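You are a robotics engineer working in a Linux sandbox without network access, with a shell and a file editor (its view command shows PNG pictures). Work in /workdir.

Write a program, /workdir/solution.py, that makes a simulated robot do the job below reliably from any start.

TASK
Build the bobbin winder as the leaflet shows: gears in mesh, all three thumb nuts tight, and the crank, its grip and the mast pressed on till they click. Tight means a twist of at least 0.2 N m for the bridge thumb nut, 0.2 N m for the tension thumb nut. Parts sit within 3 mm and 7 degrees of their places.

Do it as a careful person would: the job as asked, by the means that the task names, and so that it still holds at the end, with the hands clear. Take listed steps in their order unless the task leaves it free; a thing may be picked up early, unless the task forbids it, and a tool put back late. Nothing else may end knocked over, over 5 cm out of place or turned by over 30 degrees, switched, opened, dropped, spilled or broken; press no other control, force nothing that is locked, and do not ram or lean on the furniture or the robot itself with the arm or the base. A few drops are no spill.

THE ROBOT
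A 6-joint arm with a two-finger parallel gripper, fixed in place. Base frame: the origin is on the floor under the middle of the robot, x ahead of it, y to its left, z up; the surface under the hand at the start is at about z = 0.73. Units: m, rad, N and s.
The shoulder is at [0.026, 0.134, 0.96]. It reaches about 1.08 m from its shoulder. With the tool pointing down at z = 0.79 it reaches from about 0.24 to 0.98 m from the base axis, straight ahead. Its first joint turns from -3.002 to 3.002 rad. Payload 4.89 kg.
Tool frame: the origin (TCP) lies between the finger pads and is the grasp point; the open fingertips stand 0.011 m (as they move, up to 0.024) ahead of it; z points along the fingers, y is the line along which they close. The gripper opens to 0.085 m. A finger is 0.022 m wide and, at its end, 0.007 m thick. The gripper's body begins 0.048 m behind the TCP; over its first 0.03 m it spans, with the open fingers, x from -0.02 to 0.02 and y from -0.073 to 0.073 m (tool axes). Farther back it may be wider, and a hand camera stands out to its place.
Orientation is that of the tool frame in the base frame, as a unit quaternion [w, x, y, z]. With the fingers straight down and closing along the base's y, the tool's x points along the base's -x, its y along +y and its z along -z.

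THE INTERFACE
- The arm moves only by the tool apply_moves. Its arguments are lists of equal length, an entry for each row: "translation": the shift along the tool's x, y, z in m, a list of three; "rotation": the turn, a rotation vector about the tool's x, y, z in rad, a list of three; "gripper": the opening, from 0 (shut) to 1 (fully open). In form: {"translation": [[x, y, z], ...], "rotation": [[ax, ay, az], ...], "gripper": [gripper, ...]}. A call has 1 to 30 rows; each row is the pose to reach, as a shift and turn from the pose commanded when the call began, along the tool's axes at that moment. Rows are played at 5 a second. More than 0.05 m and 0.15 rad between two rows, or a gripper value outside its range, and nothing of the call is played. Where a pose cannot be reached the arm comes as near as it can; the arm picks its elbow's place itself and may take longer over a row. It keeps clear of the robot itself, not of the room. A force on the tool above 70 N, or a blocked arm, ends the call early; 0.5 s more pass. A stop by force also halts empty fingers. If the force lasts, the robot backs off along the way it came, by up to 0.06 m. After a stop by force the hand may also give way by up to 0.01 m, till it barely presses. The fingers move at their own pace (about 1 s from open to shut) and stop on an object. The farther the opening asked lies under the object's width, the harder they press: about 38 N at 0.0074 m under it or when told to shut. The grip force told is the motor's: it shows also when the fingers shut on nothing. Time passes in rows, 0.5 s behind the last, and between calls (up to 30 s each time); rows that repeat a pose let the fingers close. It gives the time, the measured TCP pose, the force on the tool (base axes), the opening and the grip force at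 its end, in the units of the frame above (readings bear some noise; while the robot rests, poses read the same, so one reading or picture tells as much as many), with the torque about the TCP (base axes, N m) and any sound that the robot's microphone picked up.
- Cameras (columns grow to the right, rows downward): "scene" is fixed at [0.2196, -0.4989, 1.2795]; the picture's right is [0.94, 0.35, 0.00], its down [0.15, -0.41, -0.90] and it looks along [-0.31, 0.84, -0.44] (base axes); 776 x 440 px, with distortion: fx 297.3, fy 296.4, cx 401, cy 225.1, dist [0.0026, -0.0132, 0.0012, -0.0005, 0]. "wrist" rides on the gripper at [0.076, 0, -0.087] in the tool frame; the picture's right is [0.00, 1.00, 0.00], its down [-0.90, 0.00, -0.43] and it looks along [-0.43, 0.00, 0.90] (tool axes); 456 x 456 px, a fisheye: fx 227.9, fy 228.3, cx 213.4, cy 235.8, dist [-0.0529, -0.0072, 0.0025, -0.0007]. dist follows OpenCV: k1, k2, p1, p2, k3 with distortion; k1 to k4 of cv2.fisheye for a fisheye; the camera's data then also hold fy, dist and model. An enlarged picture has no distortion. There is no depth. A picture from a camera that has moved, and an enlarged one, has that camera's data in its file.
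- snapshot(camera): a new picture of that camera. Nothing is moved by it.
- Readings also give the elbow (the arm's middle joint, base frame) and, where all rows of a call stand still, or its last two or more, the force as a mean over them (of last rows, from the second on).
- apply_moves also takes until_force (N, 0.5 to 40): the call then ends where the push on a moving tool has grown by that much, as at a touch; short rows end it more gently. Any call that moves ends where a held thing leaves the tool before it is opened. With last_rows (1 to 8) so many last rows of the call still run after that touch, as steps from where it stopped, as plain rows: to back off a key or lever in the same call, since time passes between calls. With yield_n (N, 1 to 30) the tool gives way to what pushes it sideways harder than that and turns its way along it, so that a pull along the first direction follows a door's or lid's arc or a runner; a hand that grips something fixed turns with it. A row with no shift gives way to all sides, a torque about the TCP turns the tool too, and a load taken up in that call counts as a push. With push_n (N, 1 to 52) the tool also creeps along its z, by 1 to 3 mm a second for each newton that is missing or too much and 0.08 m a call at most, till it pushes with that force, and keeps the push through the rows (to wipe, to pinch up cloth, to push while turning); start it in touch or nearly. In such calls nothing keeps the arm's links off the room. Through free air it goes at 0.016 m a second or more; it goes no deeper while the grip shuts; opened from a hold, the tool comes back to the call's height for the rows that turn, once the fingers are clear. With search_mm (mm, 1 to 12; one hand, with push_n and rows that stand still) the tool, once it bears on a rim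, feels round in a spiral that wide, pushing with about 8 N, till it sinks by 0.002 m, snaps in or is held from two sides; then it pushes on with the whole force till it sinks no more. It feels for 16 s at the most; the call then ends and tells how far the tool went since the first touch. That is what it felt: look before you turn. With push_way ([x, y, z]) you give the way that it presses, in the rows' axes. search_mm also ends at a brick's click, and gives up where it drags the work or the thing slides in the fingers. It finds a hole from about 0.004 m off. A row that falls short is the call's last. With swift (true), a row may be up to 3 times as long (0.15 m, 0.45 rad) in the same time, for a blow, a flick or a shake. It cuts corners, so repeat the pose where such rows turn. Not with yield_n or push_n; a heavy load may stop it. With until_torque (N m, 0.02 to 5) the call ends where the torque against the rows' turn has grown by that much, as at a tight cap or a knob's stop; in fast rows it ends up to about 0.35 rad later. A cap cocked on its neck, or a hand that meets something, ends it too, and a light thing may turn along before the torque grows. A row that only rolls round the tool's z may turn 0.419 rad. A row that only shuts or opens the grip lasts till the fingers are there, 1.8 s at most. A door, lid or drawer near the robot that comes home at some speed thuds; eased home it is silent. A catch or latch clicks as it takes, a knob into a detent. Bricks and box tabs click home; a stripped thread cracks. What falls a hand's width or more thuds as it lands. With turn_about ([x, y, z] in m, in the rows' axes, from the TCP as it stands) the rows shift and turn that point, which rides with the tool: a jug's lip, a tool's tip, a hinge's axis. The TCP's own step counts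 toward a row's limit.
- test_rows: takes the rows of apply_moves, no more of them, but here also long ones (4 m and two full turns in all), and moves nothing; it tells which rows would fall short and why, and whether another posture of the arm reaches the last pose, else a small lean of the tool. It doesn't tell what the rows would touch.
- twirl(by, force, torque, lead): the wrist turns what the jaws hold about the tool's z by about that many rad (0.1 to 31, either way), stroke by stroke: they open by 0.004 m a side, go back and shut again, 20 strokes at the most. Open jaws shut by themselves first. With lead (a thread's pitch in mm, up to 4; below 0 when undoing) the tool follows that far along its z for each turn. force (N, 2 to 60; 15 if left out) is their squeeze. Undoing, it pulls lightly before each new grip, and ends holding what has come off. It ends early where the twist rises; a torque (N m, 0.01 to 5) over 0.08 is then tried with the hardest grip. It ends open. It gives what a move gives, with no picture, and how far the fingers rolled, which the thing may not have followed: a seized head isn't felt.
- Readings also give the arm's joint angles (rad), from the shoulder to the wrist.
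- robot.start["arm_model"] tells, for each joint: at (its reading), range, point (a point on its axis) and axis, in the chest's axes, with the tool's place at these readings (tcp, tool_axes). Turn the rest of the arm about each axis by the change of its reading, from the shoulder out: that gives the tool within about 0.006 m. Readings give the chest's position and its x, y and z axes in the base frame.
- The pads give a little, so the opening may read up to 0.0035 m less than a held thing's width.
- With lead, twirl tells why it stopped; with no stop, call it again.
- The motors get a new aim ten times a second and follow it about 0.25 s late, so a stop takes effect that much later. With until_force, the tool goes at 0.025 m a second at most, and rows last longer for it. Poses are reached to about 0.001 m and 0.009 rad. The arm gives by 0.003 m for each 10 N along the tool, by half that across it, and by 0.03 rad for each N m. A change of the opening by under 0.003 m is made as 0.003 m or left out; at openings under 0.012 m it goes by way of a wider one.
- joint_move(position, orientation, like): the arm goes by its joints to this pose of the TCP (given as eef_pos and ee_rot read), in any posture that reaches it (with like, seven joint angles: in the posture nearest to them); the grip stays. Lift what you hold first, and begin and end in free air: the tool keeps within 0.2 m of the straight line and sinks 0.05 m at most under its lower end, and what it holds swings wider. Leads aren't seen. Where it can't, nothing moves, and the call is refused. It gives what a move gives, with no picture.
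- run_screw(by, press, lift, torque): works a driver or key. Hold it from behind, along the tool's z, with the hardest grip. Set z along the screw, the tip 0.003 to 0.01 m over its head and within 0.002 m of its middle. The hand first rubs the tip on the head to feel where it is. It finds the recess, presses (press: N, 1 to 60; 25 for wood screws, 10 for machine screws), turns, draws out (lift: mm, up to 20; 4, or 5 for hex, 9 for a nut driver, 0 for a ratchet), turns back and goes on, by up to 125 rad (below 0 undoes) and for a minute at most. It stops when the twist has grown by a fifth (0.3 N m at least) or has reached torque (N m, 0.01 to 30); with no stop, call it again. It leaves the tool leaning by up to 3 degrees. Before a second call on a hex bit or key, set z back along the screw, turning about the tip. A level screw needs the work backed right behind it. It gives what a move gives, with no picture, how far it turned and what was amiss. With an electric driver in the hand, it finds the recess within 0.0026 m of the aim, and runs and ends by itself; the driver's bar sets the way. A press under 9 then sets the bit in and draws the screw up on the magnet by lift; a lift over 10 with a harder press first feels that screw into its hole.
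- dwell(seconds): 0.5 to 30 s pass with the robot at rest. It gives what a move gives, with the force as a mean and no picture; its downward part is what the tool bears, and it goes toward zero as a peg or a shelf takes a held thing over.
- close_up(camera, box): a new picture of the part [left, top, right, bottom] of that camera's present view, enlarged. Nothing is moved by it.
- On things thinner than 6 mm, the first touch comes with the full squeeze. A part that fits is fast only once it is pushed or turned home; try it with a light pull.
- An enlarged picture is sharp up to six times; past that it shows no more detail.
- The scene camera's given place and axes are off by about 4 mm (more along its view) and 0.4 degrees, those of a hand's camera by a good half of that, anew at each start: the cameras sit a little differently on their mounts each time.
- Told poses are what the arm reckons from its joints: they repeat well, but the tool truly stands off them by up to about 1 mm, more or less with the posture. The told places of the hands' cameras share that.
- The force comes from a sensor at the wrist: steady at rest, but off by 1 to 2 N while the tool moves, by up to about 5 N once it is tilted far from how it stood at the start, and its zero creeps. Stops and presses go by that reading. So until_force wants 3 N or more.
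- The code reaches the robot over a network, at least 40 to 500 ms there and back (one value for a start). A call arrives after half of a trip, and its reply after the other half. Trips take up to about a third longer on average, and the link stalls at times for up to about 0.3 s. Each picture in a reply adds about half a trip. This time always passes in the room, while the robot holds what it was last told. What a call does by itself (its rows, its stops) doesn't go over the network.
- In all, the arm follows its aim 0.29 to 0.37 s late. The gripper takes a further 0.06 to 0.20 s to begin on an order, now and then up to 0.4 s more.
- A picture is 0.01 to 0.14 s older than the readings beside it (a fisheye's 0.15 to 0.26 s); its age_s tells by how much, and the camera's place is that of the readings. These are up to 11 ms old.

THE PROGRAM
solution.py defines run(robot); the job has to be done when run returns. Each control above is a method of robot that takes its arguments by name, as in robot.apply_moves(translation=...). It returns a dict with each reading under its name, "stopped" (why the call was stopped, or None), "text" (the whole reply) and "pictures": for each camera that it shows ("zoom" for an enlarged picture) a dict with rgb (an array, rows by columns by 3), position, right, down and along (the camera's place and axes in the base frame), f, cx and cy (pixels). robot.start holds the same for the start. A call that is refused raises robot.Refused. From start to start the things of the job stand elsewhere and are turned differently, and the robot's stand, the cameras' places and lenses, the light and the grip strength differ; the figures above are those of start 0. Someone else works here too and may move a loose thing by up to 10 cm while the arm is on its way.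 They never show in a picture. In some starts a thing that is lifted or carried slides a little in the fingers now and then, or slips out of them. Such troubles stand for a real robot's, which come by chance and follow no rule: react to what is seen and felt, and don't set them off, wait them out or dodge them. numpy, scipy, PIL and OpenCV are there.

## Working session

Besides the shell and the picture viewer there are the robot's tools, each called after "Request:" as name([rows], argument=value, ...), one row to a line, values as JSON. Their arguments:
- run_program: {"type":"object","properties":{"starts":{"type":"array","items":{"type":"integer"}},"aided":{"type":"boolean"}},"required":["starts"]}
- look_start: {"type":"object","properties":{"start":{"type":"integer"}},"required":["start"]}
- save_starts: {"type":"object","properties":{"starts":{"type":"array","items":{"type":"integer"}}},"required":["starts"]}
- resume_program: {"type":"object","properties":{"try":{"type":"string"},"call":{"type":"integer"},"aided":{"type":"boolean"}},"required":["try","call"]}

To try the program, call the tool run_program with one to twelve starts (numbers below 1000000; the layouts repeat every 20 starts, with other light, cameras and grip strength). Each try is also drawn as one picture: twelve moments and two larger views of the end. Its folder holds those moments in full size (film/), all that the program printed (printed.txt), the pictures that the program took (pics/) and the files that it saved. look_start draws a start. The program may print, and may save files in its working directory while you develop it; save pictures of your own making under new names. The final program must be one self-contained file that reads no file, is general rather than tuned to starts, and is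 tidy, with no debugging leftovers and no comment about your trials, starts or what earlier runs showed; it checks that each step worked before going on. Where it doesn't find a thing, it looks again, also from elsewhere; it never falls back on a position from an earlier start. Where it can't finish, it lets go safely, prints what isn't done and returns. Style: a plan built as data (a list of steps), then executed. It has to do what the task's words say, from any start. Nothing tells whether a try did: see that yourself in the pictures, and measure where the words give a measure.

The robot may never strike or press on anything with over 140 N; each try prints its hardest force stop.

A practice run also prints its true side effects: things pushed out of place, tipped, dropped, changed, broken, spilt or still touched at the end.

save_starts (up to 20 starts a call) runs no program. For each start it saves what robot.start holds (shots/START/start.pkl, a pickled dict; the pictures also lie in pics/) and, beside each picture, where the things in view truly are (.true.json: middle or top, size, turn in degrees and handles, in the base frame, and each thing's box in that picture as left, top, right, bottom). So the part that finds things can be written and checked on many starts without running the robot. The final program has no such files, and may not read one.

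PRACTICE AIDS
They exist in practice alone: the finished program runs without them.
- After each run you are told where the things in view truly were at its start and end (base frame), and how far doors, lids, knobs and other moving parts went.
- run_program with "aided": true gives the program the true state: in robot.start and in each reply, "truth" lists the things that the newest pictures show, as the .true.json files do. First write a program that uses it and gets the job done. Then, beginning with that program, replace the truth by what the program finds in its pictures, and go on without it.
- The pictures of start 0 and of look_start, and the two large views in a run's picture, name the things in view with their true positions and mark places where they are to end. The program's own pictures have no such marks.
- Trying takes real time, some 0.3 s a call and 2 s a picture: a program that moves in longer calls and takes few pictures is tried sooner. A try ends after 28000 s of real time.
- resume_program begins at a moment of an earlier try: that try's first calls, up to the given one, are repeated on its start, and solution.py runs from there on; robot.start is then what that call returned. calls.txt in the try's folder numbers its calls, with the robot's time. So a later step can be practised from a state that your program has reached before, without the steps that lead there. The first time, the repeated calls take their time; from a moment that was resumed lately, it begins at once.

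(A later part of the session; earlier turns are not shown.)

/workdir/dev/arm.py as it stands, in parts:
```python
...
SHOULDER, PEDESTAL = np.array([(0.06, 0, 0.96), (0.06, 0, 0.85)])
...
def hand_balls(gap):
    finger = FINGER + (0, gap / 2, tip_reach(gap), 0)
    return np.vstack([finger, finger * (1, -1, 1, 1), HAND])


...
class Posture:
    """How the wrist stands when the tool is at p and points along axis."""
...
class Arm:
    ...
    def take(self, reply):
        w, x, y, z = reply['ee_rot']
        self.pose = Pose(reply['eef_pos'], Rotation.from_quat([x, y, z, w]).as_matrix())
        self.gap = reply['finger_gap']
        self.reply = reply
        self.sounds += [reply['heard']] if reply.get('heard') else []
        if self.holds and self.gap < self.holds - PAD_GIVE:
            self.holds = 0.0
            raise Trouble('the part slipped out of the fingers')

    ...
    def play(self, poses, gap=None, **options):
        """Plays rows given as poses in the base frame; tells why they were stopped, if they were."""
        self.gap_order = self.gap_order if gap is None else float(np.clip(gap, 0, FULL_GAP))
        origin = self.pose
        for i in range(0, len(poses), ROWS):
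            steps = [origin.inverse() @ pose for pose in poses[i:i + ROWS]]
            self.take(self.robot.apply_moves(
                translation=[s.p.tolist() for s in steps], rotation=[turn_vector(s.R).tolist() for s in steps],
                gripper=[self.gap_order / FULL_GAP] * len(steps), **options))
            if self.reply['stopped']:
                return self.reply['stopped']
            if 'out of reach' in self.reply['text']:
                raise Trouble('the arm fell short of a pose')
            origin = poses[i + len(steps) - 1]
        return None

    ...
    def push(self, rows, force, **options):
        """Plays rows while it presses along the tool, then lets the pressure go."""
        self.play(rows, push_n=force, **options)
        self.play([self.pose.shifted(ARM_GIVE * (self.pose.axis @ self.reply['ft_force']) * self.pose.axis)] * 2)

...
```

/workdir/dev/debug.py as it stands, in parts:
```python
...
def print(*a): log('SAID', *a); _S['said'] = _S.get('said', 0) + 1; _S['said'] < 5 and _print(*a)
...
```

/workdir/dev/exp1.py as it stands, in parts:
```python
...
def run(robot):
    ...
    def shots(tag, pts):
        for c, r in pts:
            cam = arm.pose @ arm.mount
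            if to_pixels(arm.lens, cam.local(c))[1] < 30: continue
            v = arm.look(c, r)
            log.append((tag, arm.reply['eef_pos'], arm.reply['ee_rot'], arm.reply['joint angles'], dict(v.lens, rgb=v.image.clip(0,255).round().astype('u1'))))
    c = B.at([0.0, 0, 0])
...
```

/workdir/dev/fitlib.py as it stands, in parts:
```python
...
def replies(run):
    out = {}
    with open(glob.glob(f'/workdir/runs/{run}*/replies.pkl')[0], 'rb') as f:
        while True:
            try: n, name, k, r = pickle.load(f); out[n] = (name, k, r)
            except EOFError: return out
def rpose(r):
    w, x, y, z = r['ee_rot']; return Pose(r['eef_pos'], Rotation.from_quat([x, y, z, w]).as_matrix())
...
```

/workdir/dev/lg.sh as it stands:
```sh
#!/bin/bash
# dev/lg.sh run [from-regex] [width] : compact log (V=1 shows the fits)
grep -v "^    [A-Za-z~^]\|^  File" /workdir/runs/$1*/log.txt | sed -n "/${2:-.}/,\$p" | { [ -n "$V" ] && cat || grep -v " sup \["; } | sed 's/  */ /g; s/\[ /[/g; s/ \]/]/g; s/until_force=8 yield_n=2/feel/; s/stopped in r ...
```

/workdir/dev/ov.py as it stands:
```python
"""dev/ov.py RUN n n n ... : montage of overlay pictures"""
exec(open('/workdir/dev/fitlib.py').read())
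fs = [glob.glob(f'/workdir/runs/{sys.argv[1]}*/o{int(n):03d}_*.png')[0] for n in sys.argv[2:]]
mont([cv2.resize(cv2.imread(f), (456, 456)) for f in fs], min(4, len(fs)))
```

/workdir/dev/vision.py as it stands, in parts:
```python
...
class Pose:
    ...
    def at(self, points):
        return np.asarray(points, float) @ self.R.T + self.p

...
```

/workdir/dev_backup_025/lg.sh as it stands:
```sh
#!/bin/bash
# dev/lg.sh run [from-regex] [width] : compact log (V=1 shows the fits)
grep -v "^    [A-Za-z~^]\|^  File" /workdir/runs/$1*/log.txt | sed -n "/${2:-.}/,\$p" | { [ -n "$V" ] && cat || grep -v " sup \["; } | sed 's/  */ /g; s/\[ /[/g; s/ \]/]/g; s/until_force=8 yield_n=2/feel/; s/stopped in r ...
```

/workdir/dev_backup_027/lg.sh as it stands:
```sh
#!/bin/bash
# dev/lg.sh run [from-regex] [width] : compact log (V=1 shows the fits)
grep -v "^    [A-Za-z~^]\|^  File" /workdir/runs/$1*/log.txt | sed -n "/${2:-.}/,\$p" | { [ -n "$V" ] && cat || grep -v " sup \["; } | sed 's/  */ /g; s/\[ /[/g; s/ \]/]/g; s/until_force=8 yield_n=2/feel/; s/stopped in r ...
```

View /workdir/tmp/a.png

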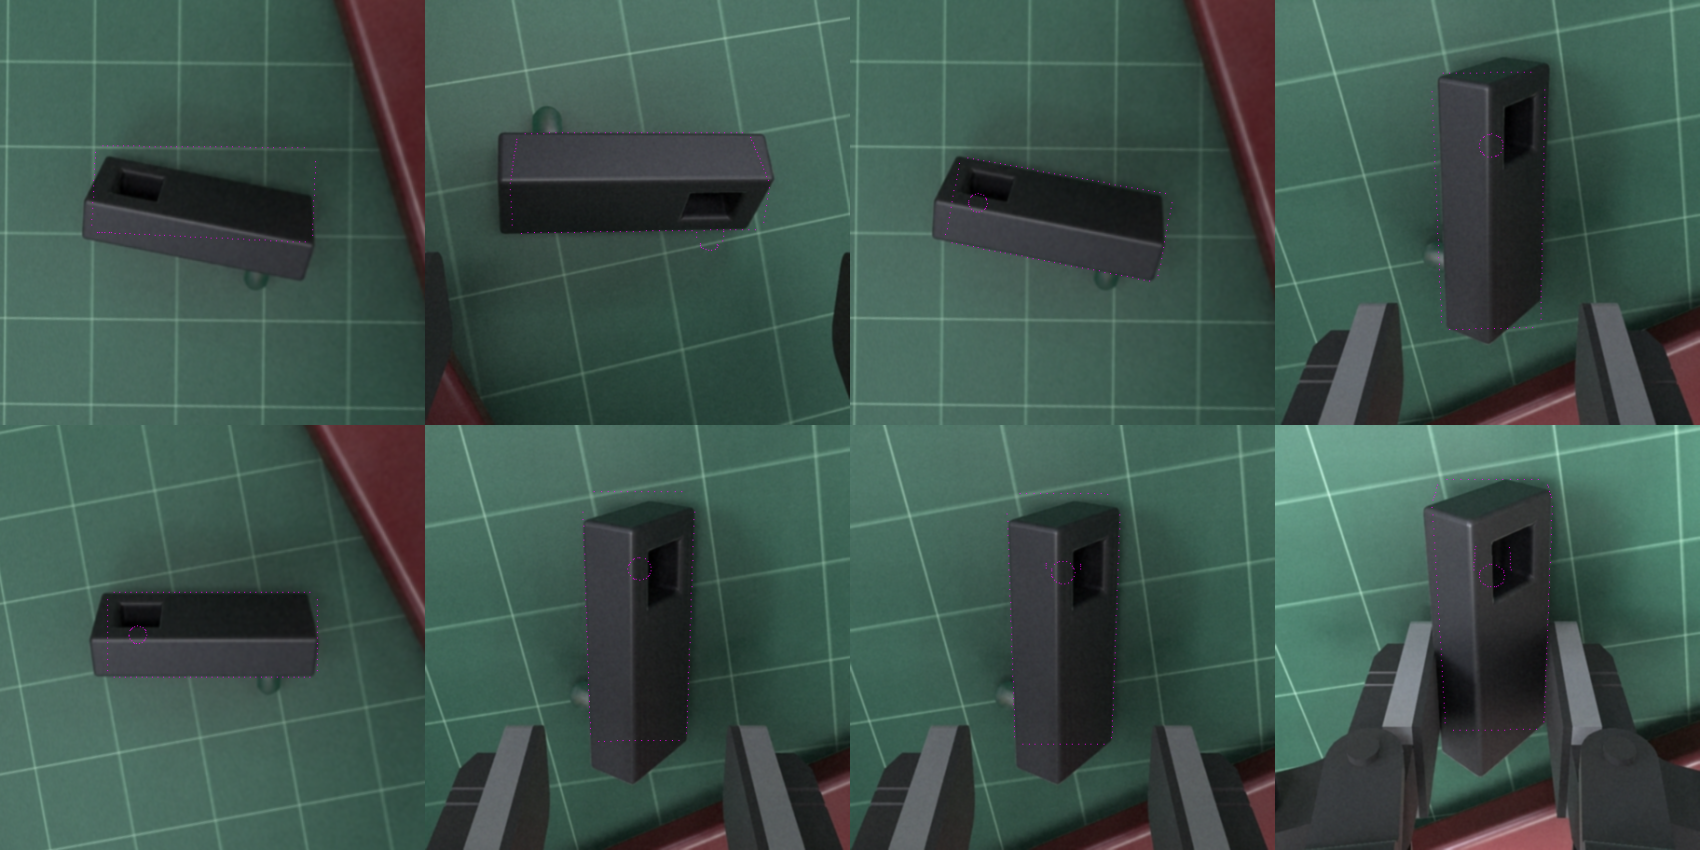

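```bash
cd /workdir && grep -n "STOP" runs/028_start8/log.txt | grep -v touch | cut -c1-220; dev/lg.sh 028_start8 "== thread mast" 180 | head -40; echo; dev/lg.sh 028_start3 "== left thumb" 200 | head -50
```

```text
391:    #565   t 929.0 z 773.7 gap 11.8 gf 44.6 F [-0.6 -0.8 -0.8] Tz 0.02 STOP: stopped in row 2: the force on the tool passed its limit at 70 N (the readings are from after the stop) stops so far: 1, the hardest at 70 
== thread mast #516 t=852.7 real 1235
 grasp [442.25 673.67 737.] yaw -8.8 tilt 0.1 sc 0.70 cost 0.02 gap 22 pitch 0 roll 2.78 [0. 0. 132.49]
 measured True [442.04 673.65 737.] yaw -8.8 tilt 0.1 sc 0.83
 #523 t 871.8 z 868.9 gap 11.8 gf 45.1 F [-0.1 -0.7 -0.3] Tz 0.02 
 held [0.76 1.13 131.9] tilt 0.5 yaw 43.8 sc 0.53
 TAKEN thread mast t=873.2 small thread cone tilt 0
 DROPPED at [559.4 434.5 947.]
stock [19/19] black thumb nut 0.56^29; thread mast 0.23^92
stock [19/19] black thumb nut 0.56^29; thread mast 0.23^92
stock [19/19] black thumb nut 0.56^29; thread mast 0.33^87
 grasp [533.49 400.21 757.98] yaw -19.5 tilt 88.1 sc 0.33 cost 4.17 gap 22 pitch 60 roll 1.06 [-100.89 0. 74.24]
 measured True [533.71 401.16 755.37] yaw -19.7 tilt 88.7 sc 0.21
 #565 t 929.0 z 773.7 gap 11.8 gf 44.6 F [-0.6 -0.8 -0.8] Tz 0.02 STOP: the force on the tool passed its limit at 70 N (the readings are from after the stop) stops so far: 1, the h
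 held [-101.61 -1.45 74.91] tilt 60.1 yaw -102.8 sc 0.33
 #567 t 931.5 z 788.9 gap 11.8 gf 44.7 F [0.2 -1.4 -0.7] Tz 0.07 stops so far: 1, the hardest at 70 N
 set down
 #568 t 938.4 z 875.1 gap 11.8 gf 44.9 F [-0.9 0.3 0.8] Tz 0.1 stops so far: 1, the hardest at 70 N
 #569 until_force=4 t 942.5 z 856.2 gap 11.8 gf 44.7 F [-0.1 -0.1 2.5] Tz 0.07 STOP: touch stops so far: 1, the hardest at 70 N
 #570 t 943.8 z 856.2 gap 22.0 gf 0.0 F [-0.5 -0.1 1.8] Tz 0.08 stops so far: 1, the hardest at 70 N
 #571 t 945.4 z 871.5 gap 22.4 gf 0.1 F [-0.3 -0.5 1.] Tz 0.07 stops so far: 1, the hardest at 70 N
 #572 t 948.5 z 922.8 gap 84.7 gf 0.1 F [-0.2 -1.3 -0.7] Tz 0.0 stops so far: 1, the hardest at 70 N
 grasp [638.76 320.22 730.] yaw 45.6 tilt 0.0 sc 0.45 cost 0.02 gap 22 pitch 0 roll 1.53 [0. 0. 132.49]
 #574 t 950.8 z 893.8 gap 22.0 gf 0.0 F [-0.5 -0.3 -0.6] Tz 0.01 stops so far: 1, the hardest at 70 N
 measured True [638.73 320.06 730.] yaw 45.6 tilt 0.1 sc 0.68
 #576 until_force=6 t 953.8 z 862.1 gap 22.0 gf 0.0 F [-0.2 -0.6 0.2] Tz 0.02 stops so far: 1, the hardest at 70 N
 #577 t 955.5 z 862.1 gap 11.8 gf 45.3 F [-0.3 -0.7 -0.1] Tz 0.01 stops so far: 1, the hardest at 70 N
 held [0.33 -0.44 131.96] tilt 0.4 yaw -119.8 sc 0.42
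 #579 t 957.0 z 878.2 gap 11.8 gf 45.1 F [-0.1 -0.6 -0.5] Tz 0.0 stops so far: 1, the hardest at 70 N
 TAKEN thread mast t=957.0 bare steel bobbin tilt 0
 set down
 #581 t 961.8 z 889.4 gap 11.8 gf 44.5 F [0. -0.6 0.] Tz 0.0 stops so far: 1, the hardest at 70 N
 #582 until_force=4 t 966.0 z 869.0 gap 11.8 gf 44.4 F [0.2 -0.4 0.2] Tz 0.03 STOP: touch stops so far: 1, the hardest at 70 N
 #583 t 967.4 z 869.1 gap 22.0 gf 0.1 F [-0.1 -0.8 -0.2] Tz 0.02 stops so far: 1, the hardest at 70 N
 #584 t 968.9 z 900.9 gap 22.0 gf 0.0 F [-0.1 -0.6 -0.6] Tz -0.01 stops so far: 1, the hardest at 70 N
== felt #584 t=968.9 real 1377
 #585 t 974.3 z 798.1 gap 85.1 gf 0.1 F [-0.1 -0.7 0.1] Tz 0.01 stops so far: 1, the hardest at 70 N
 grasp [251.94 642.52 745.] yaw 4.7 tilt 0.1 sc 0.59 cost 0.26 gap 36 pitch 0 roll 0.75 [0. 0. 22.97]
 #587 t 976.8 z 790.1 gap 36.5 gf 0.1 F [0.1 -0.4 -0.2] Tz 0.02 stops so far: 1, the hardest at 70 N
 measured True [252.12 642.18 744.99] yaw 4.7 tilt 0.0 sc 0.65
 #589 until_force=6 t 979.6 z 767.8 gap 36.5 gf 0.0 F [-0.3 -0.7 -0.3] Tz 0.02 stops so far: 1, the hardest at 70 N

== left thumb nut #1005 t=1294.9 real 1736
 grasp [113.21 556.01 737.] yaw -8.8 tilt 0.1 sc 0.58 cost 0.25 gap 36 pitch 0 roll -0.19 [0. 0. 29.47]
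 measured True [113.2 556.2 737.] yaw -8.8 tilt 0.0 sc 0.52
 #1011 t 1306.3 z 766.3 gap 25.6 gf 43.1 F [0.5 0. 1.] Tz -0.01 
 held [0.02 0.05 28.87] tilt 0.2 yaw -113.2 sc 0.55
 TAKEN left thumb nut t=1308.1 
 DROPPED at [283. 408.2 820.4]
stock [18/19] tension disc 0.31; crank grip 0.49^93; felt 0.33
 grasp [251.34 350.51 730.] yaw 4.0 tilt 0.2 sc 4.58 cost 0.22 gap 36 pitch 0 roll 0.06 [0. 0. 29.47]
 measured True [251.16 350.51 744.] yaw -176.1 tilt 180.0 sc 0.38
 grasp [251.16 350.51 744.] yaw -176.1 tilt 180.0 sc 0.38 cost 16.77 gap 36 pitch 132 roll -1.18 [-2.43 -0. 18.78]
 measured True [251.26 350.44 744.27] yaw -176.1 tilt 179.0 sc 0.51
 #1035 t 1351.9 z 754.8 gap 25.3 gf 44.6 F [0.4 0.2 3.8] Tz -0.04 
 held [-2.87 -0.21 19.67] tilt 131.9 yaw -14.4 sc 0.71
 set down
 #1038 t 1360.7 z 768.4 gap 25.3 gf 43.8 F [0.6 0.2 4.1] Tz -0.05 
 #1039 until_force=4 t 1364.3 z 753.3 gap 25.3 gf 43.6 F [-0.2 -0.1 4.4] Tz 0.0 out of reach, approached as far as the arm can: row 14 (row 14: the arm would meet the robot's body; short by 0.004 m an
SAID left thumb nut: the arm fell short of a pose
 set down
 #1042 until_force=4 t 1376.8 z 754.9 gap 25.3 gf 43.8 F [0.1 0.2 3.2] Tz -0.06 STOP: touch 
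 #1043 t 1378.2 z 754.9 gap 35.8 gf 0.1 F [-0.3 0.3 2.6] Tz -0.06 
 #1045 t 1385.5 z 794.8 gap 85.1 gf 0.2 F [0. 1.2 2.] Tz -0.13 out of reach, approached as far as the arm can: row 20 (row 20: the arm would meet the robot's body; short by 0.006 m and 0.07 rad)
SAID left thumb nut: the arm fell short of a pose
 grasp [602.62 66.98 737.] yaw 1.6 tilt 0.1 sc 0.31 cost 0.35 gap 36 pitch 0 roll 2.22 [0. 0. 29.47]
 measured True [602.5 67.07 737.] yaw 1.6 tilt 0.0 sc 0.59
 #1052 t 1398.8 z 767.1 gap 25.3 gf 43.0 F [0.4 0.6 0.7] Tz 0.0 
 held [-1.15 -0.01 29.95] tilt 0.4 yaw -59.7 sc 0.59
 TAKEN left thumb nut t=1400.6 
 set down
 #1057 until_force=4 t 1408.2 z 767.2 gap 25.3 gf 42.6 F [0.3 0. 0.5] Tz 0.01 STOP: touch 
 #1058 t 1409.6 z 767.2 gap 35.8 gf 0.1 F [-0.2 0.3 0.5] Tz 0.0 
SAID The bobbin winder is built.
end real 1878
```

```bash
cd /workdir && dev/lg.sh 028_start3 "== crank" 170 | sed -n 7,50p | grep -v "^stock" ; V=1 dev/lg.sh 028_start3 "== crank" 170 | grep "locate" | head
```

```text
 held [4.6 0.05 27.5] tilt 0.4 yaw 179.8 sc 0.74
 TAKEN crank t=247.1 
 DROPPED at [299.8 310.3 810.3]
 grasp [297.69 338.26 730.11] yaw 151.3 tilt 1.4 sc 0.36 cost 7.37 gap 29 pitch 12 roll -1.01 [-10.78 0. 32.56]
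 measured True [296.82 340.4 752.] yaw 151.3 tilt 88.3 sc 0.25
 grasp [296.82 340.4 752.] yaw 151.3 tilt 88.3 sc 0.25 cost 7.29 gap 69 pitch 60 roll -2.87 [-7.79 17.95 18.4]
 measured False [279.74 378.4 744.89] yaw -28.8 tilt 86.4 sc 0.27
 grasp [277.33 378.32 767.05] yaw -29.0 tilt 86.5 sc 0.27 cost 8.09 gap 69 pitch 72 roll 0.55 [-8.56 17.95 16.68]
 measured True [309.19 350.47 752.77] yaw 144.4 tilt 37.2 sc 0.23
 grasp [309.19 350.47 752.77] yaw 144.4 tilt 37.2 sc 0.23 cost 5.10 gap 69 pitch 37 roll 0.27 [-5.3 -19.1 20.41]
 measured False [276.06 368.18 753.87] yaw -36.3 tilt 157.1 sc 0.22
 grasp [292.68 372.01 757.03] yaw -35.0 tilt 89.8 sc 0.29 cost 7.27 gap 69 pitch 72 roll 0.36 [-8.56 17.95 16.68]
 measured False [282.92 358.24 738.99] yaw -29.1 tilt 20.5 sc 0.13
 grasp [285.2 356.7 737.53] yaw -28.7 tilt 21.0 sc 0.13 cost 8.07 gap 34 pitch 23 roll -1.06 [-2.5 -3.21 33.56]
 measured True [268.03 354.37 759.73] yaw -28.6 tilt 162.5 sc 0.32
 grasp [268.03 354.37 759.73] yaw -28.6 tilt 162.5 sc 0.32 cost 16.82 gap 29 pitch 120 roll 2.47 [-4.79 0. 17.56]
 measured True [267.73 351.95 743.76] yaw -28.8 tilt 90.6 sc 0.22
 grasp [267.73 351.95 743.76] yaw -28.8 tilt 90.6 sc 0.22 cost 8.54 gap 69 pitch 48 roll 0.20 [1.69 17.95 21.42]
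 measured False [289.22 372.05 743.79] yaw -28.7 tilt 89.6 sc 0.30
 grasp [269.01 353.08 743.02] yaw -29.1 tilt 85.9 sc 0.26 cost 8.11 gap 69 pitch 48 roll 0.16 [1.69 17.95 21.42]
 measured True [302.4 339.97 744.82] yaw 151.3 tilt 76.2 sc 0.53
 grasp [302.4 339.97 744.82] yaw 151.3 tilt 76.2 sc 0.53 cost 8.14 gap 69 pitch 36 roll 0.21 [0.29 -17.95 21.18]
 measured True [302.28 340.02 744.79] yaw 151.3 tilt 76.4 sc 0.52
 #385 t 575.7 z 761.1 gap 60.2 gf 43.4 F [-0.8 -0.5 0.9] Tz 0.09 
 held [0.63 -18.73 21.47] tilt 36.0 yaw 90.0 sc 0.60
 locate o071 d [0.6 0.05 0.95] rot [0.06 -2.83 1.36] sup [0.47] z 737.8
 locate o086 d [0.34 0.09 0.] rot [0. 0. 0.75] sup [0.08] z 730.0
 locate o115 d [-2.98 1.55 1.47] rot [6.51 11.73 -0.18] sup [0.27] z 746.4
 locate o149 d [-0.57 0.77 -0.5] rot [3.03 2.46 0.] sup [0.31] z 741.5
 locate o162 d [0.28 -0.39 -1.46] rot [-2.66 -2.45 0.42] sup [0.22] z 737.5
 locate o208 d [0.33 0.18 0.7] rot [2.71 -2.16 -0.66] sup [0.24] z 747.0
 locate o234 d [0. -0.14 0.] rot [0. -0. -0.21] sup [0.5] z 730.0
 locate o242 d [-0.19 -0.13 0.] rot [-0.01 -0.01 -2.05] sup [0.68] z 737.0
 locate o295 d [-0.11 0.15 0.] rot [0. 0. -0.] sup [0.82] z 745.0
 locate o308 d [0.16 0.03 -4.87] rot [7.69 -13.91 -0.12] sup [0.73] z 747.4
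```

```bash
cd /workdir && V=1 dev/lg.sh 028_start8 "== thread mast" 150 | sed -n 8,30p | cut -c1-120; python3 dev/ov.py 028_start3 71 73 115 117 149 208 210 233; cat dev/vision.py | sed -n 95,330p
```

```text
 #523 t 871.8 z 868.9 gap 11.8 gf 45.1 F [-0.1 -0.7 -0.3] Tz 0.02 
 fit o367 d [0.03 0.33 0.] rot [-0.15 -0.06 5.09] sup [0.53] z 737.0
 held [0.76 1.13 131.9] tilt 0.5 yaw 43.8 sc 0.53
 TAKEN thread mast t=873.2 small thread cone tilt 0
 DROPPED at [559.4 434.5 947.]
stock [19/19] black thumb nut 0.56^29; thread mast 0.23^92
stock [19/19] black thumb nut 0.56^29; thread mast 0.23^92
stock [19/19] black thumb nut 0.56^29; thread mast 0.33^87
 locate o371 d [0.31 -0.25 2.87] rot [1.35 -0.87 -0.07] sup [0.25] z 758.0
 grasp [533.49 400.21 757.98] yaw -19.5 tilt 88.1 sc 0.33 cost 4.17 gap 22 pitch 60 roll 1.06 [-100.89 0. 74.24]
 measure o372 d [0.24 0.94 -0.18] rot [0.55 -0.2 0.05] sup [0.25, 0.19] z 755.4
 measure o374 d [6.86 1.65 0.24] rot [0.37 -2.75 6.64] sup [0.61, 0.25] z 678.0
 measure o376 d [-4.47 -1.67 -2.45] rot [-2.81 -1.33 2.87] sup [0.13, 0.53] z 730.2
 measure o378 d [-1.22 0.47 -0.76] rot [-3. -5.53 0.34] sup [0.17, 0.11] z 753.6
 measure o380 d [-0.41 0.24 0.03] rot [0.4 0.53 -0.02] sup [0.14, 0.28] z 688.3
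 measure o382 d [-0.7 2. -0.09] rot [3.46 10.82 -0.7] sup [0.1, 0.34] z 748.1
 measured True [533.71 401.16 755.37] yaw -19.7 tilt 88.7 sc 0.21
 #565 t 929.0 z 773.7 gap 11.8 gf 44.6 F [-0.6 -0.8 -0.8] Tz 0.02 STOP: the force on the tool passed its limit at 70 N (
 fit o384 d [0.04 -0.6 -0.] rot [0. -0.06 0.4] sup [0.33] z 756.0
 held [-101.61 -1.45 74.91] tilt 60.1 yaw -102.8 sc 0.33
 #567 t 931.5 z 788.9 gap 11.8 gf 44.7 F [0.2 -1.4 -0.7] Tz 0.07 stops so far: 1, the hardest at 70 N
 set down
 #568 t 938.4 z 875.1 gap 11.8 gf 44.9 F [-0.9 0.3 0.8] Tz 0.1 stops so far: 1, the hardest at 70 N

def to_pixels(lens, points):
    """Pixels of points given in the camera's frame."""
    x, y, z = points[..., 0], points[..., 1], points[..., 2]
    if lens.get('model') == 'fisheye':
        r = np.maximum(np.hypot(x, y), 1e-9)
        a = np.arctan2(r, z)
        k = lens['dist']
        scale = a * (1 + a ** 2 * (k[0] + a ** 2 * (k[1] + a ** 2 * (k[2] + a ** 2 * k[3])))) / r
        scale = np.where(a < 1.3, scale, 1e3)
    else:
        scale = 1 / np.maximum(z, 1e-6)
    return np.stack([lens['cx'] + lens['f'] * x * scale,
                     lens['cy'] + lens.get('fy', lens['f']) * y * scale], -1)


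class View:
    """A picture and the place of its camera."""

    def __init__(self, picture, pose, balance=(1, 1, 1)):
        self.lens = {k: v for k, v in picture.items() if k != 'rgb'}
        self.pose = pose
        glare = np.clip((picture['rgb'].min(2, keepdims=True) - 225.0) / 25, 0, 1)
        image = np.minimum(picture['rgb'] * (glare + (1 - glare) * np.array(balance)), 255)
        self.image = cv2.GaussianBlur(image.astype(np.float32), (0, 0), 0.8)
        self.size = np.array(self.image.shape[1::-1])

    def pixels(self, points):
        return to_pixels(self.lens, self.pose.local(points))

    def margin(self, pixels):
        return np.minimum(pixels, self.size - 1 - pixels).min(-1)

    def sample(self, pixels):
        flat = pixels.reshape(-1, pixels.shape[-2], 2).astype(np.float32)
        out = cv2.remap(self.image, flat, None, cv2.INTER_LINEAR, borderMode=cv2.BORDER_REPLICATE)
        return out.reshape(pixels.shape[:-1] + (3,))

    def colours(self, points):
        return self.sample(self.pixels(points))

    @cached_property
    def grains(self):
        return {}

    def grain(self, pixels):
        """The edges' directions, as doubled angles, at a coarseness of so many pixels."""
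        pixels = max(1, round(pixels))
        if pixels not in self.grains:
            image = cv2.GaussianBlur(self.image, (0, 0), 0.6 * pixels)
            gx, gy = (cv2.Sobel(image, -1, *way) * (pixels / 8) for way in ((1, 0), (0, 1)))
            xx, yy, xy = (gx * gx).mean(2), (gy * gy).mean(2), (gx * gy).mean(2)
            self.grains[pixels] = np.dstack([xx - yy, 2 * xy]) / (xx + yy + (1.5 * EDGE_CONTRAST) ** 2)[..., None]
        return self.grains[pixels]


class TopView(View):
    """Pictures from one camera place, joined as a camera looking straight down would see them."""

    def __init__(self, views, centre, half, step, yaw=0.0):
        count = int(2 * half / step)
        self.pose = Pose(views[0].pose.p, turn(EZ * yaw) @ np.diag([1.0, -1.0, -1.0]))
        x, y, depth = self.pose.local(centre)
        self.lens = dict(f=depth / step, cx=count / 2 - x / step, cy=count / 2 - y / step)
        self.size = np.array([count, count])
        ground = self.place(np.dstack(np.meshgrid(np.arange(count), np.arange(count))), centre[2])
        total, weights = 0, 0
        for view in views:
            pixels = view.pixels(ground)
            weight = (np.clip(view.margin(pixels), 0, 25) + 1e-4)[..., None]
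            total, weights = total + weight * view.sample(pixels), weights + weight
        self.image = (total / weights).astype(np.float32)
        self.covered = weights[..., 0] > 0.5
        self.step = step

    def margin(self, pixels):
        columns, rows = np.moveaxis(np.clip(pixels, 0, self.size - 1).astype(int), -1, 0)
        return np.where(self.covered[rows, columns], super().margin(pixels), -1)

    def standing_out(self, window):
        """The pixels that differ from the median colour of a window (m) round them."""
        shrink = window / 31 / self.step
        small = cv2.resize(self.image, None, fx=1 / shrink, fy=1 / shrink, interpolation=cv2.INTER_AREA)
        usual = cv2.resize(cv2.medianBlur(small.astype(np.uint8), 31), tuple(self.size)).astype(np.float32)
        change = np.log(self.image + 20) - np.log(usual + 20)
        return self.covered & ((np.abs(change.mean(2)) > 0.17) | (change.std(2) > 0.065))

    def place(self, pixels, z):
        """The points at height z that these pixels show."""
        depth = self.pose.p[2] - z
        flat = (np.asarray(pixels) - (self.lens['cx'], self.lens['cy'])) * depth / self.lens['f']
        return self.pose.at(np.concatenate([flat, np.full(flat.shape[:-1] + (1,), depth)], -1))


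@dataclass(frozen=True)
class Colour:
    """Ranges of hue (degrees), saturation and brightness (0 to 1)."""
    hue: tuple = (0, 360)
    saturation: tuple = (0, 1)
    brightness: tuple = (0, 1)

    def mask(self, rgb):
        hsv = cv2.cvtColor(np.atleast_2d(rgb).reshape(-1, 1, 3).astype(np.float32) / 255, cv2.COLOR_RGB2HSV)
        hue, saturation, brightness = hsv.reshape(-1, 3).T
        inside = (((hue - self.hue[0]) % 360 <= self.hue[1] - self.hue[0])
                  & (saturation >= self.saturation[0]) & (saturation <= self.saturation[1])
                  & (brightness >= self.brightness[0]) & (brightness <= self.brightness[1] + 1e-3))
        return inside.reshape(rgb.shape[:-1])

    def masks(self, rgb):
        return [self.mask(rgb)]


class Either:
    """Any of several colours; the first is the usual one."""

    def __init__(self, *colours):
        self.colours = colours

    def mask(self, rgb):
        return np.any([colour.mask(rgb) for colour in self.colours], 0)

    def masks(self, rgb):
        return [self.colours[0].mask(rgb), self.mask(rgb)]


# ----------------------------------------------------------------------------- shapes

def circle(radius, z, centre=(0, 0), count=None):
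    """Points and tangents of a level circle; sizes in mm, result in m."""
    count = count or int(np.clip(radius * 6, 24, 90))
    a = np.arange(count) * 2 * np.pi / count
    points = np.c_[centre[0] + radius * np.cos(a), centre[1] + radius * np.sin(a), np.full(count, z)]
    return points * MM, np.c_[-np.sin(a), np.cos(a), 0 * a]


def segment(a, b, step=1.5):
    a, b = np.array(a, float), np.array(b, float)
    count = max(1, int(np.linalg.norm(b - a) / step))
    s = (np.arange(count) + 0.5) / count
    return (a + np.outer(s, b - a)) * MM, np.tile(unit(b - a), (count, 1))


def rectangle(x0, x1, half_width, z, step=1.5):
    corners = [(x0, -half_width, z), (x1, -half_width, z), (x1, half_width, z), (x0, half_width, z)]
    return [segment(corners[i], corners[(i + 1) % 4], step) for i in range(4)]


def teeth(count, height):
    """The edges of a module 2 gear with a tooth along x."""
    flank = [(count - 2.6, 1.4), (count - 0.3, 1.25), (count + 1.8, 0.55)]
    tooth = [(r, -w) for r, w in flank] + flank[::-1]
    corners = [turn(EZ * 2 * np.pi * i / count) @ (r, w, 0) for i in range(count) for r, w in tooth]
    return ([segment(corners[i - 1] + z * EZ, corners[i] + z * EZ, 2.0) for i in range(len(corners)) for z in (0, height)]
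            + [segment(tip, tip + height * EZ, 3.0) for tip in corners[2::6] + corners[3::6]])


def turned(*profile, centre=(0, 0)):
    """The cones between the (radius, z) corners of a turned profile."""
    return [(*centre, *a, *b) for a, b in zip(profile, profile[1:]) if b[1] > a[1]]


class Shape:
    """The edges that a thing shows, and the solids that hide some of them (sizes in mm).

    edges: (points, tangents) pairs; cones: (x, y, r0, z0, r1, z1) whose outlines show and which
    hide what lies behind them; drums: the same without an outline; blocks: (low, high) corners,
    whose outlines show if a rounding of their edges is given.
    """

    def __init__(self, edges=(), cones=(), drums=(), blocks=(), rounding=0.0):
        self.rounding = rounding * MM
        self.points, self.tangents = (np.vstack([np.zeros((0, 3))] + [e[i] for e in edges]) for i in (0, 1))
        self.cones = np.array(cones, float).reshape(-1, 6) * MM
        self.solids = np.vstack([self.cones, np.array(drums, float).reshape(-1, 6) * MM])
        self.blocks = np.array(blocks, float).reshape(-1, 2, 3) * MM

    def outline(self, eye):
        """The edge points, with tangents, that an eye at this place (shape's frame) sees."""
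        lines = [(self.points, self.tangents), *self.cone_outlines(eye), *self.block_outlines(eye)]
        points, tangents = (np.vstack([line[i] for line in lines]) for i in (0, 1))
        seen = ~self.hides(points, eye, 0.25 * MM + 0.3 * self.rounding)
        return points[seen], tangents[seen]

    def cone_outlines(self, eye):
        for x, y, r0, z0, r1, z1 in self.cones:
            off = eye[:2] - (x, y)
            ratio = (r0 + (r1 - r0) * (eye[2] - z0) / (z1 - z0)) / max(np.hypot(*off), 1e-9)
            for side in (-1, 1) if abs(ratio) < 0.9 else ():
                way = heading(bearing(off) + side * np.arccos(ratio))
                yield segment((way * r0 + (x, y, z0)) / MM, (way * r1 + (x, y, z1)) / MM)
        for lower, upper in zip(self.cones, self.cones[1:]):
            if (lower[4:] == upper[2:4]).all():
                points, tangents = circle(*upper[2:4] / MM, upper[:2] / MM)
                rays = eye - points
                below, above = ((rays * np.cross(tangents, EZ)).sum(1) - rays[:, 2] * (r1 - r0) / (z1 - z0)
                                for _, _, r0, z0, r1, z1 in (lower, upper))
                yield points[below * above < 0], tangents[below * above < 0]

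    def block_outlines(self, eye):
        for low, high in self.blocks if self.rounding else ():
            half = (high - low) / 2 - self.rounding
            for along, u, v in ((EX, EY, EZ), (EY, EZ, EX), (EZ, EX, EY)):
                for a, b in ((u, v), (v, -u), (-u, -v), (-v, u)):
                    middle = (low + high) / 2 + half * (a + b)
                    ray = eye - middle
                    if (ray @ a) * (ray @ b) < 0:
                        middle = middle + self.rounding * unit(abs(ray @ b) * a + abs(ray @ a) * b)
                        yield segment((middle - half * along) / MM, (middle + half * along) / MM)

    def hides(self, points, eye, inset=0.25 * MM):
        """Whether the solids lie between these points and the eye."""
        rays = eye - points
        rays = np.where(np.abs(rays) < 1e-9, 1e-9, rays)
        behind = np.zeros(len(points), bool)
        for x, y, r0, z0, r1, z1 in self.solids:
            ends = np.sort((np.array([z0 + inset, z1 - inset]) - points[:, 2:]) / rays[:, 2:], 1).clip(0, 1)
            off = points[:, :2] - (x, y)
            near = -(off * rays[:, :2]).sum(1) / (rays[:, :2] ** 2).sum(1)
            for t in (ends[:, 0], ends[:, 1], np.clip(near, ends[:, 0], ends[:, 1])):
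                radius = r0 + (r1 - r0) * (points[:, 2] + t * rays[:, 2] - z0) / (z1 - z0)
                inside = np.hypot(*(off + t[:, None] * rays[:, :2]).T) < radius - inset
                behind |= inside & (ends[:, 1] > ends[:, 0])
        for low, high in self.blocks:
            a, b = (low + inset - points) / rays, (high - inset - points) / rays
            behind |= np.minimum(a, b).max(1).clip(0, 1) < np.maximum(a, b).min(1).clip(0, 1)
        return behind

    def distance(self, points):
        """How far these points are from the solids; below 0 inside."""
        gaps = [np.abs(points - (low + high) / 2) - (high - low) / 2 for low, high in self.blocks]
        for x, y, r0, z0, r1, z1 in self.solids:
            outside = np.hypot(points[:, 0] - x, points[:, 1] - y) - np.interp(points[:, 2], (z0, z1), (r0, r1))
            gaps.append(np.c_[outside, np.abs(points[:, 2] - (z0 + z1) / 2) - (z1 - z0) / 2])
        return np.min([np.linalg.norm(g.clip(0), axis=1) + g.max(1).clip(None, 0) for g in gaps], 0)
```

View /workdir/tmp/a.png

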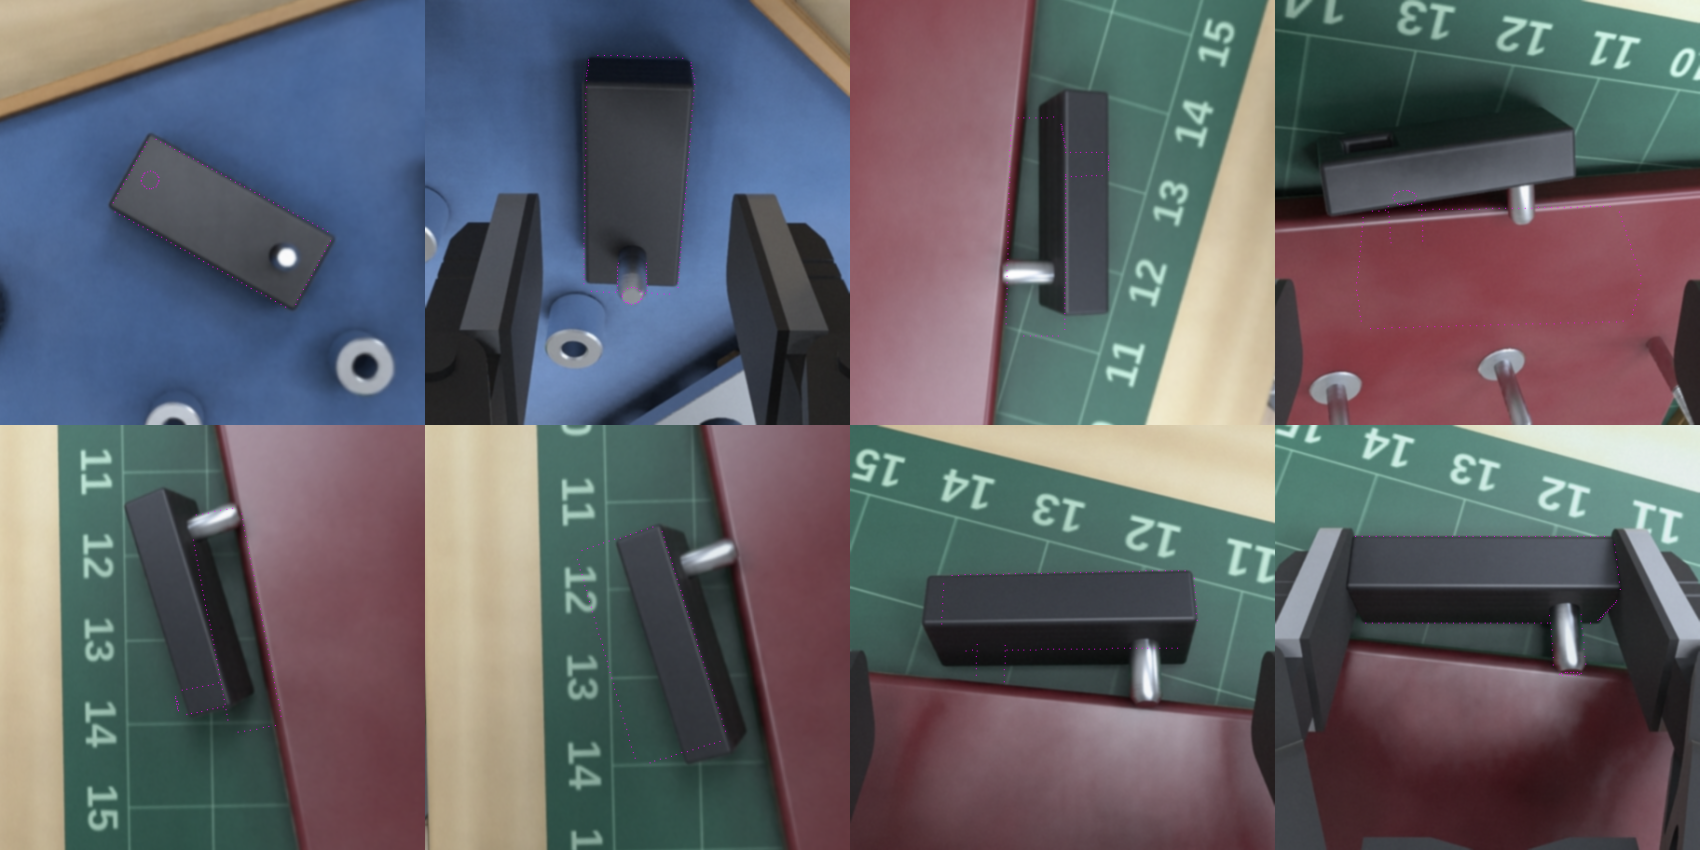

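```bash
cd /workdir && sed -n 330,500p dev/vision.py
```

```text
    @cached_property
    def bounds(self):
        return self.hull.min(0), self.hull.max(0)

    @cached_property
    def hull(self):
        """Points along the rims and edges of the solids."""
        lines = [circle(r, z, (x, y), int(np.clip(r * 1.5, 8, 40)))
                 for x, y, r0, z0, r1, z1 in self.solids / MM for r, z in ((r0, z0), (r1, z1))]
        for (x0, y0, z0), (x1, y1, z1) in self.blocks / MM:
            corners = [(x0, y0), (x1, y0), (x1, y1), (x0, y1)]
            lines += [segment((*corners[i - 1], z), (*corners[i], z), 4) for i in range(4) for z in (z0, z1)]
        return np.vstack([line[0] for line in lines])

    @cached_property
    def surface(self):
        """The hull, with points all over the sides of the turned solids."""
        return np.vstack([self.hull] + [circle(r0 + s * (r1 - r0), z0 + s * (z1 - z0), (x, y), 48)[0]
                                        for x, y, r0, z0, r1, z1 in self.solids / MM
                                        for s in np.linspace(0, 1, 2 + int(z1 - z0))])


# ----------------------------------------------------------------------------- fitting shapes to pictures

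def hidden(points, eye, screens):
    """Whether any of the screens (shape, pose) lies between these points and the eye."""
    behind = np.zeros(len(points), bool)
    for shape, pose in screens:
        behind |= shape.hides(pose.local(points), pose.local(eye))
    return behind


class Trace:
    """A shape's visible edge points in one view, thinned where they crowd, with their normals in the picture."""

    def __init__(self, view, shape, pose, screens=()):
        local, tangents = shape.outline(pose.local(view.pose.p))
        world = pose.at(local)
        pixels = view.pixels(world)
        along = view.pixels(world + 0.1 * MM * tangents @ pose.R.T) - pixels
        depth = view.pose.local(world)[:, 2]
        keep = (view.margin(pixels) > 3) & (np.linalg.norm(along, axis=1) > 0.03 * MM * view.lens['f'] / depth)
        keep = np.flatnonzero(keep & ~hidden(world, view.pose.p, screens))
        self.scale = view.lens['f'] / (np.median(depth[keep]) if len(keep) else 1.0)
        cells = np.round(pixels[keep] / (0.7 * MM * self.scale)) @ (1, 1e5)
        keep = keep[np.sort(np.unique(cells, return_index=True)[1])]
        self.view, self.local, self.pixels = view, local[keep], pixels[keep]
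        self.along = unit(along[keep])
        self.normal = self.along[:, ::-1] * (1, -1)

    def match(self, reach):
        """Finds the picture's edge next to each point; gives its offset (m) and strength."""
        half = int(max(3, np.ceil(reach * self.scale))) + 2
        steps = np.arange(-half, half + 1.0)
        strip = self.pixels[:, None] + steps[None, :, None] * self.normal[:, None]
        before, here, after = (self.view.sample(strip + s * self.along[:, None]) for s in (-1.5, 0, 1.5))
        colours = (before + here + after) / 3
        askew = np.linalg.norm(after - before, axis=2)[:, 2:-2] / (3 * np.sqrt(3))
        slope = np.linalg.norm(colours[:, 2:] - colours[:, :-2], axis=2) / (2 * np.sqrt(3))
        left, mid, right = slope[:, :-2], slope[:, 1:-1], slope[:, 2:]
        strength = ((mid >= left) & (mid > right)) * mid ** 2 / (mid ** 2 + (2 * askew) ** 2 + EDGE_CONTRAST ** 2)
        merit = strength * mid ** 0.3 * np.exp(-(steps[2:-2] / (half - 1)) ** 2)
        rows, best = np.arange(len(merit)), merit.argmax(1)
        left, mid, right = left[rows, best], mid[rows, best], right[rows, best]
        offset = steps[2:-2][best] + np.clip(0.5 * (right - left) / np.maximum(2 * mid - left - right, 1e-6), -1, 1)
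        self.found = self.pixels + offset[:, None] * self.normal
        self.strength = strength[rows, best]
        return offset / self.scale, self.strength

    def linearise(self, pose):
        """Residuals (m), the points, and each residual's gradient by its point's place."""
        world = pose.at(self.local)
        pixels = self.view.pixels(world)
        residual = ((self.found - pixels) * self.normal).sum(1) / self.scale
        moved = self.view.pixels(world[:, None] + 1e-5 * np.eye(3)) - pixels[:, None]
        return residual, world, (moved * self.normal[:, None]).sum(2) / (1e-5 * self.scale)


def robust_weight(residual, width):
    return np.clip(1 - (residual / width) ** 2, 0, None) ** 2


def support(shape, pose, views, screens=(), within=0.3 * MM):
    """The share of the shape's visible edges that the pictures bear out, with weight on its worst side."""
    shares = []
    for view in views:
        trace = Trace(view, shape, pose, screens)
        if len(trace.local) > 8:
            width = max(within, 0.9 / trace.scale)
            offset, strength = trace.match(2 * width)
            borne = strength * robust_weight(offset, 2 * width)
            outward = trace.normal * np.sign(((trace.pixels - trace.pixels.mean(0)) * trace.normal).sum(1))[:, None]
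            sides = [outward @ heading(a)[:2] > 0.6 for a in np.arange(8) * np.pi / 4]
            worst = min([borne[side].mean() for side in sides if side.sum() > 3], default=0)
            shares.append((0.65 * borne.mean() + 0.35 * worst) * min(1, len(borne) / 25))
    return float(np.mean(shares)) if shares else 0.0


def slide_search(shape, pose, view, ways, span, screens=()):
    """Shifts a shape along the ways, within span, to where its edges best meet the picture's.

    Gives how well they meet there, and the pose.
    """
    trace = Trace(view, shape, pose, screens)
    if len(trace.local) < 10:
        return 0.0, pose
    step = max(0.35 * MM, 1 / trace.scale, span / 40)
    ticks = np.arange(-span, span + step / 2, step)
    shifts = np.stack(np.meshgrid(*[ticks] * len(ways)), -1).reshape(-1, len(ways)) @ np.array(ways)
    every = max(1, len(trace.local) // 110)
    world, n = pose.at(trace.local[::every]), trace.normal[::every]
    pixels = view.pixels(world[None] + shifts[:, None]).astype(np.float32)
    seen = cv2.remap(view.grain(step * trace.scale), pixels, None, cv2.INTER_LINEAR)
    score = (seen[..., 0] * (n[:, 0] ** 2 - n[:, 1] ** 2) + seen[..., 1] * 2 * n[:, 0] * n[:, 1]).mean(1)
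    return score.max(), pose.shifted(shifts[score.argmax()])


def refine(shape, pose, views, slack, screens=(), reaches=(1.5, 1.0, 0.6, 0.4), axes=np.eye(3)):
    """Fits a shape's pose to the pictures' edges.

    slack: how far the pose may be off, as three shifts (m) along the axes and three turns (rad) about them.
    """
    start, frame = pose, np.kron(np.eye(2), axes)
    stiffness = frame @ np.diag((0.3 * MM / np.maximum(slack, 1e-7)) ** 2) @ frame.T
    for reach in reaches:
        traces = [t for t in (Trace(v, shape, pose, screens) for v in views) if len(t.local)]
        for trace in traces:
            trace.match(reach * MM)
        for _ in range(4):
            normal = stiffness.copy()
            pull = -stiffness @ np.r_[pose.p - start.p, turn_vector(pose.R @ start.R.T)]
            for trace in traces:
                residual, world, gradient = trace.linearise(pose)
                rows = np.c_[gradient, np.cross(world - pose.p, gradient)]
                weight = trace.strength * robust_weight(residual, max(reach * MM, 2 / trace.scale))
                normal += rows.T @ (rows * weight[:, None])
                pull += rows.T @ (weight * residual)
            step = np.linalg.solve(normal, pull)
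            pose = Pose(pose.p + step[:3], turn(step[3:]) @ pose.R)
    return pose


def calibrate(shape, poses, views, level):
    """Finds how the camera sits askew, from a level shape as it was fitted in each of several views.

    Gives the turn and shift that the views' places lack, and the shape's true pose.
    """
    traces = [Trace(view, shape, pose) for view, pose in zip(views, poses)]
    for trace in traces:
        trace.match(0.5 * MM)
    pose, error, told = upright((*poses[0].p[:2], level), poses[0].yaw), Pose(), [view.pose for view in views]
    for width in (20, 20, 5, 2, 1, 0.7, 0.7):
        normal = np.diag([0.05] * 3 + [0.02] * 3 + [0.0] * 3)
        pull = -normal @ np.r_[error.p, turn_vector(error.R), 0, 0, 0]
        for trace in traces:
            camera = trace.view.pose
            residual, world, gradient = trace.linearise(pose)
            rows = np.c_[-gradient @ camera.R, -np.cross(world - camera.p, gradient) @ camera.R,
                         gradient[:, :2], np.cross(world - pose.p, gradient)[:, 2]]
            weight = trace.strength * robust_weight(residual, width * MM)
            normal += rows.T @ (rows * weight[:, None])
            pull += rows.T @ (weight * residual)
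        step = np.linalg.solve(normal, pull)
        error = error @ Pose(step[:3], turn(step[3:6]))
        pose = upright(pose.p + (*step[6:8], 0), pose.yaw + step[8])
        for view, camera in zip(views, told):
            view.pose = camera @ error
    return error, pose
```

```bash
cd /workdir && python3 dev/ov.py 028_start8 371 372 373 384 && python3 - <<'EOF'
exec(open('/workdir/dev/fitlib.py').read())
R = replies('028_start8')
for n in (563,564,565,566): print(n, R[n][0], {k:v for k,v in R[n][1].items() if k not in ('translation','rotation','gripper')}, R[n][2].get('eef_pos'), R[n][2].get('ft_force'), R[n][2].get('finger_gap'))
t = rpose(R[564][2]); print(np.degrees(np.pi-t.tilt), (t.at(hand_balls(0.012)[:,:3])[:,2]-hand_balls(0.012)[:,3]).min(), (t.at(hand_balls(0.022)[:,:3])[:,2]-hand_balls(0.022)[:,3]).min(), (t.at(hand_balls(0.0)[:,:3])[:,2]-hand_balls(0.0)[:,3]).min())
R = replies('028_start3')
for n in (1038,1039,1042,1044,1045):
    t = rpose(R[n][2]); p = Posture(t.p,t.axis)
    print(n, t.p, t.axis, 'forearm', p.forearm, np.linalg.norm(p.forearm-PEDESTAL), 'radius', p.radius, 'elbow', R[n][2]['elbow'], R[n][2]['joint angles'])
    print([l for l in R[n][2]['text'].split('\n') if 'reach' in l])
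EOF
```

```text
563 close_up {'camera': 'wrist', 'box': [132.10009439237604, 206.2055812509845, 289.8212643994155, 362.15763900465174]} None None None
564 apply_moves {'until_force': 6} [0.4913, 0.285, 0.7725] [0.0, -1.4, 0.8] 0.022
565 apply_moves {} [0.4903, 0.2843, 0.7737] [-0.6, -0.8, -0.8] 0.0118
566 close_up {'camera': 'wrist', 'box': [127.52468464793252, 224.08722845709002, 295.42347440511435, 387.6457447508965]} None None None
28.68253206044976 0.7463742217688455 0.7466249025777227 0.7465406662478974
1038 [0.27 0.32 0.77] [ 0.94 -0.1  -0.31] forearm [0.14 0.22 0.78] 0.24624519209128032 radius 0.3439696052986671 elbow [0.188, 0.359, 1.1491] [1.211, 1.108, 0.0, 2.405, 4.159, 2.737, -2.253]
[]
1039 [0.27 0.32 0.75] [ 0.94 -0.1  -0.32] forearm [0.14 0.22 0.77] 0.25049878397686864 radius 0.3454458998026127 elbow [0.19, 0.3661, 1.134] [1.211, 1.15, 0.0, 2.384, 4.164, 2.735, -2.246]
["out of reach, approached as far as the arm can: row 14 (row 14: the arm would meet the robot's body; short by 0.004 m and 0.0 rad)"]
1042 [0.14 0.51 0.75] [ 0.87  0.38 -0.31] forearm [0.06 0.35 0.75] 0.3627162687804724 radius 0.43432190223317757 elbow [0.052, 0.3829, 1.1441] [1.574, 1.122, 0.0, 2.105, 4.107, 2.628, -2.522]
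[]
1044 [0.11 0.5  0.76] [ 0.87  0.38 -0.31] forearm [0.04 0.34 0.77] 0.353283797868482 radius 0.433708347590166 elbow [0.0311, 0.3759, 1.157] [1.628, 1.089, 0.0, 2.138, 4.039, 2.67, -2.443]
[]
1045 [0.27 0.32 0.79] [ 0.64  0.28 -0.71] forearm [0.16 0.11 0.9 ] 0.1569748658643709 radius 0.25994084880825863 elbow [0.2619, 0.2189, 1.2631] [0.805, 0.777, 0.0, 2.756, 4.269, 1.838, -0.578]
["out of reach, approached as far as the arm can: row 20 (row 20: the arm would meet the robot's body; short by 0.006 m and 0.07 rad)"]
```

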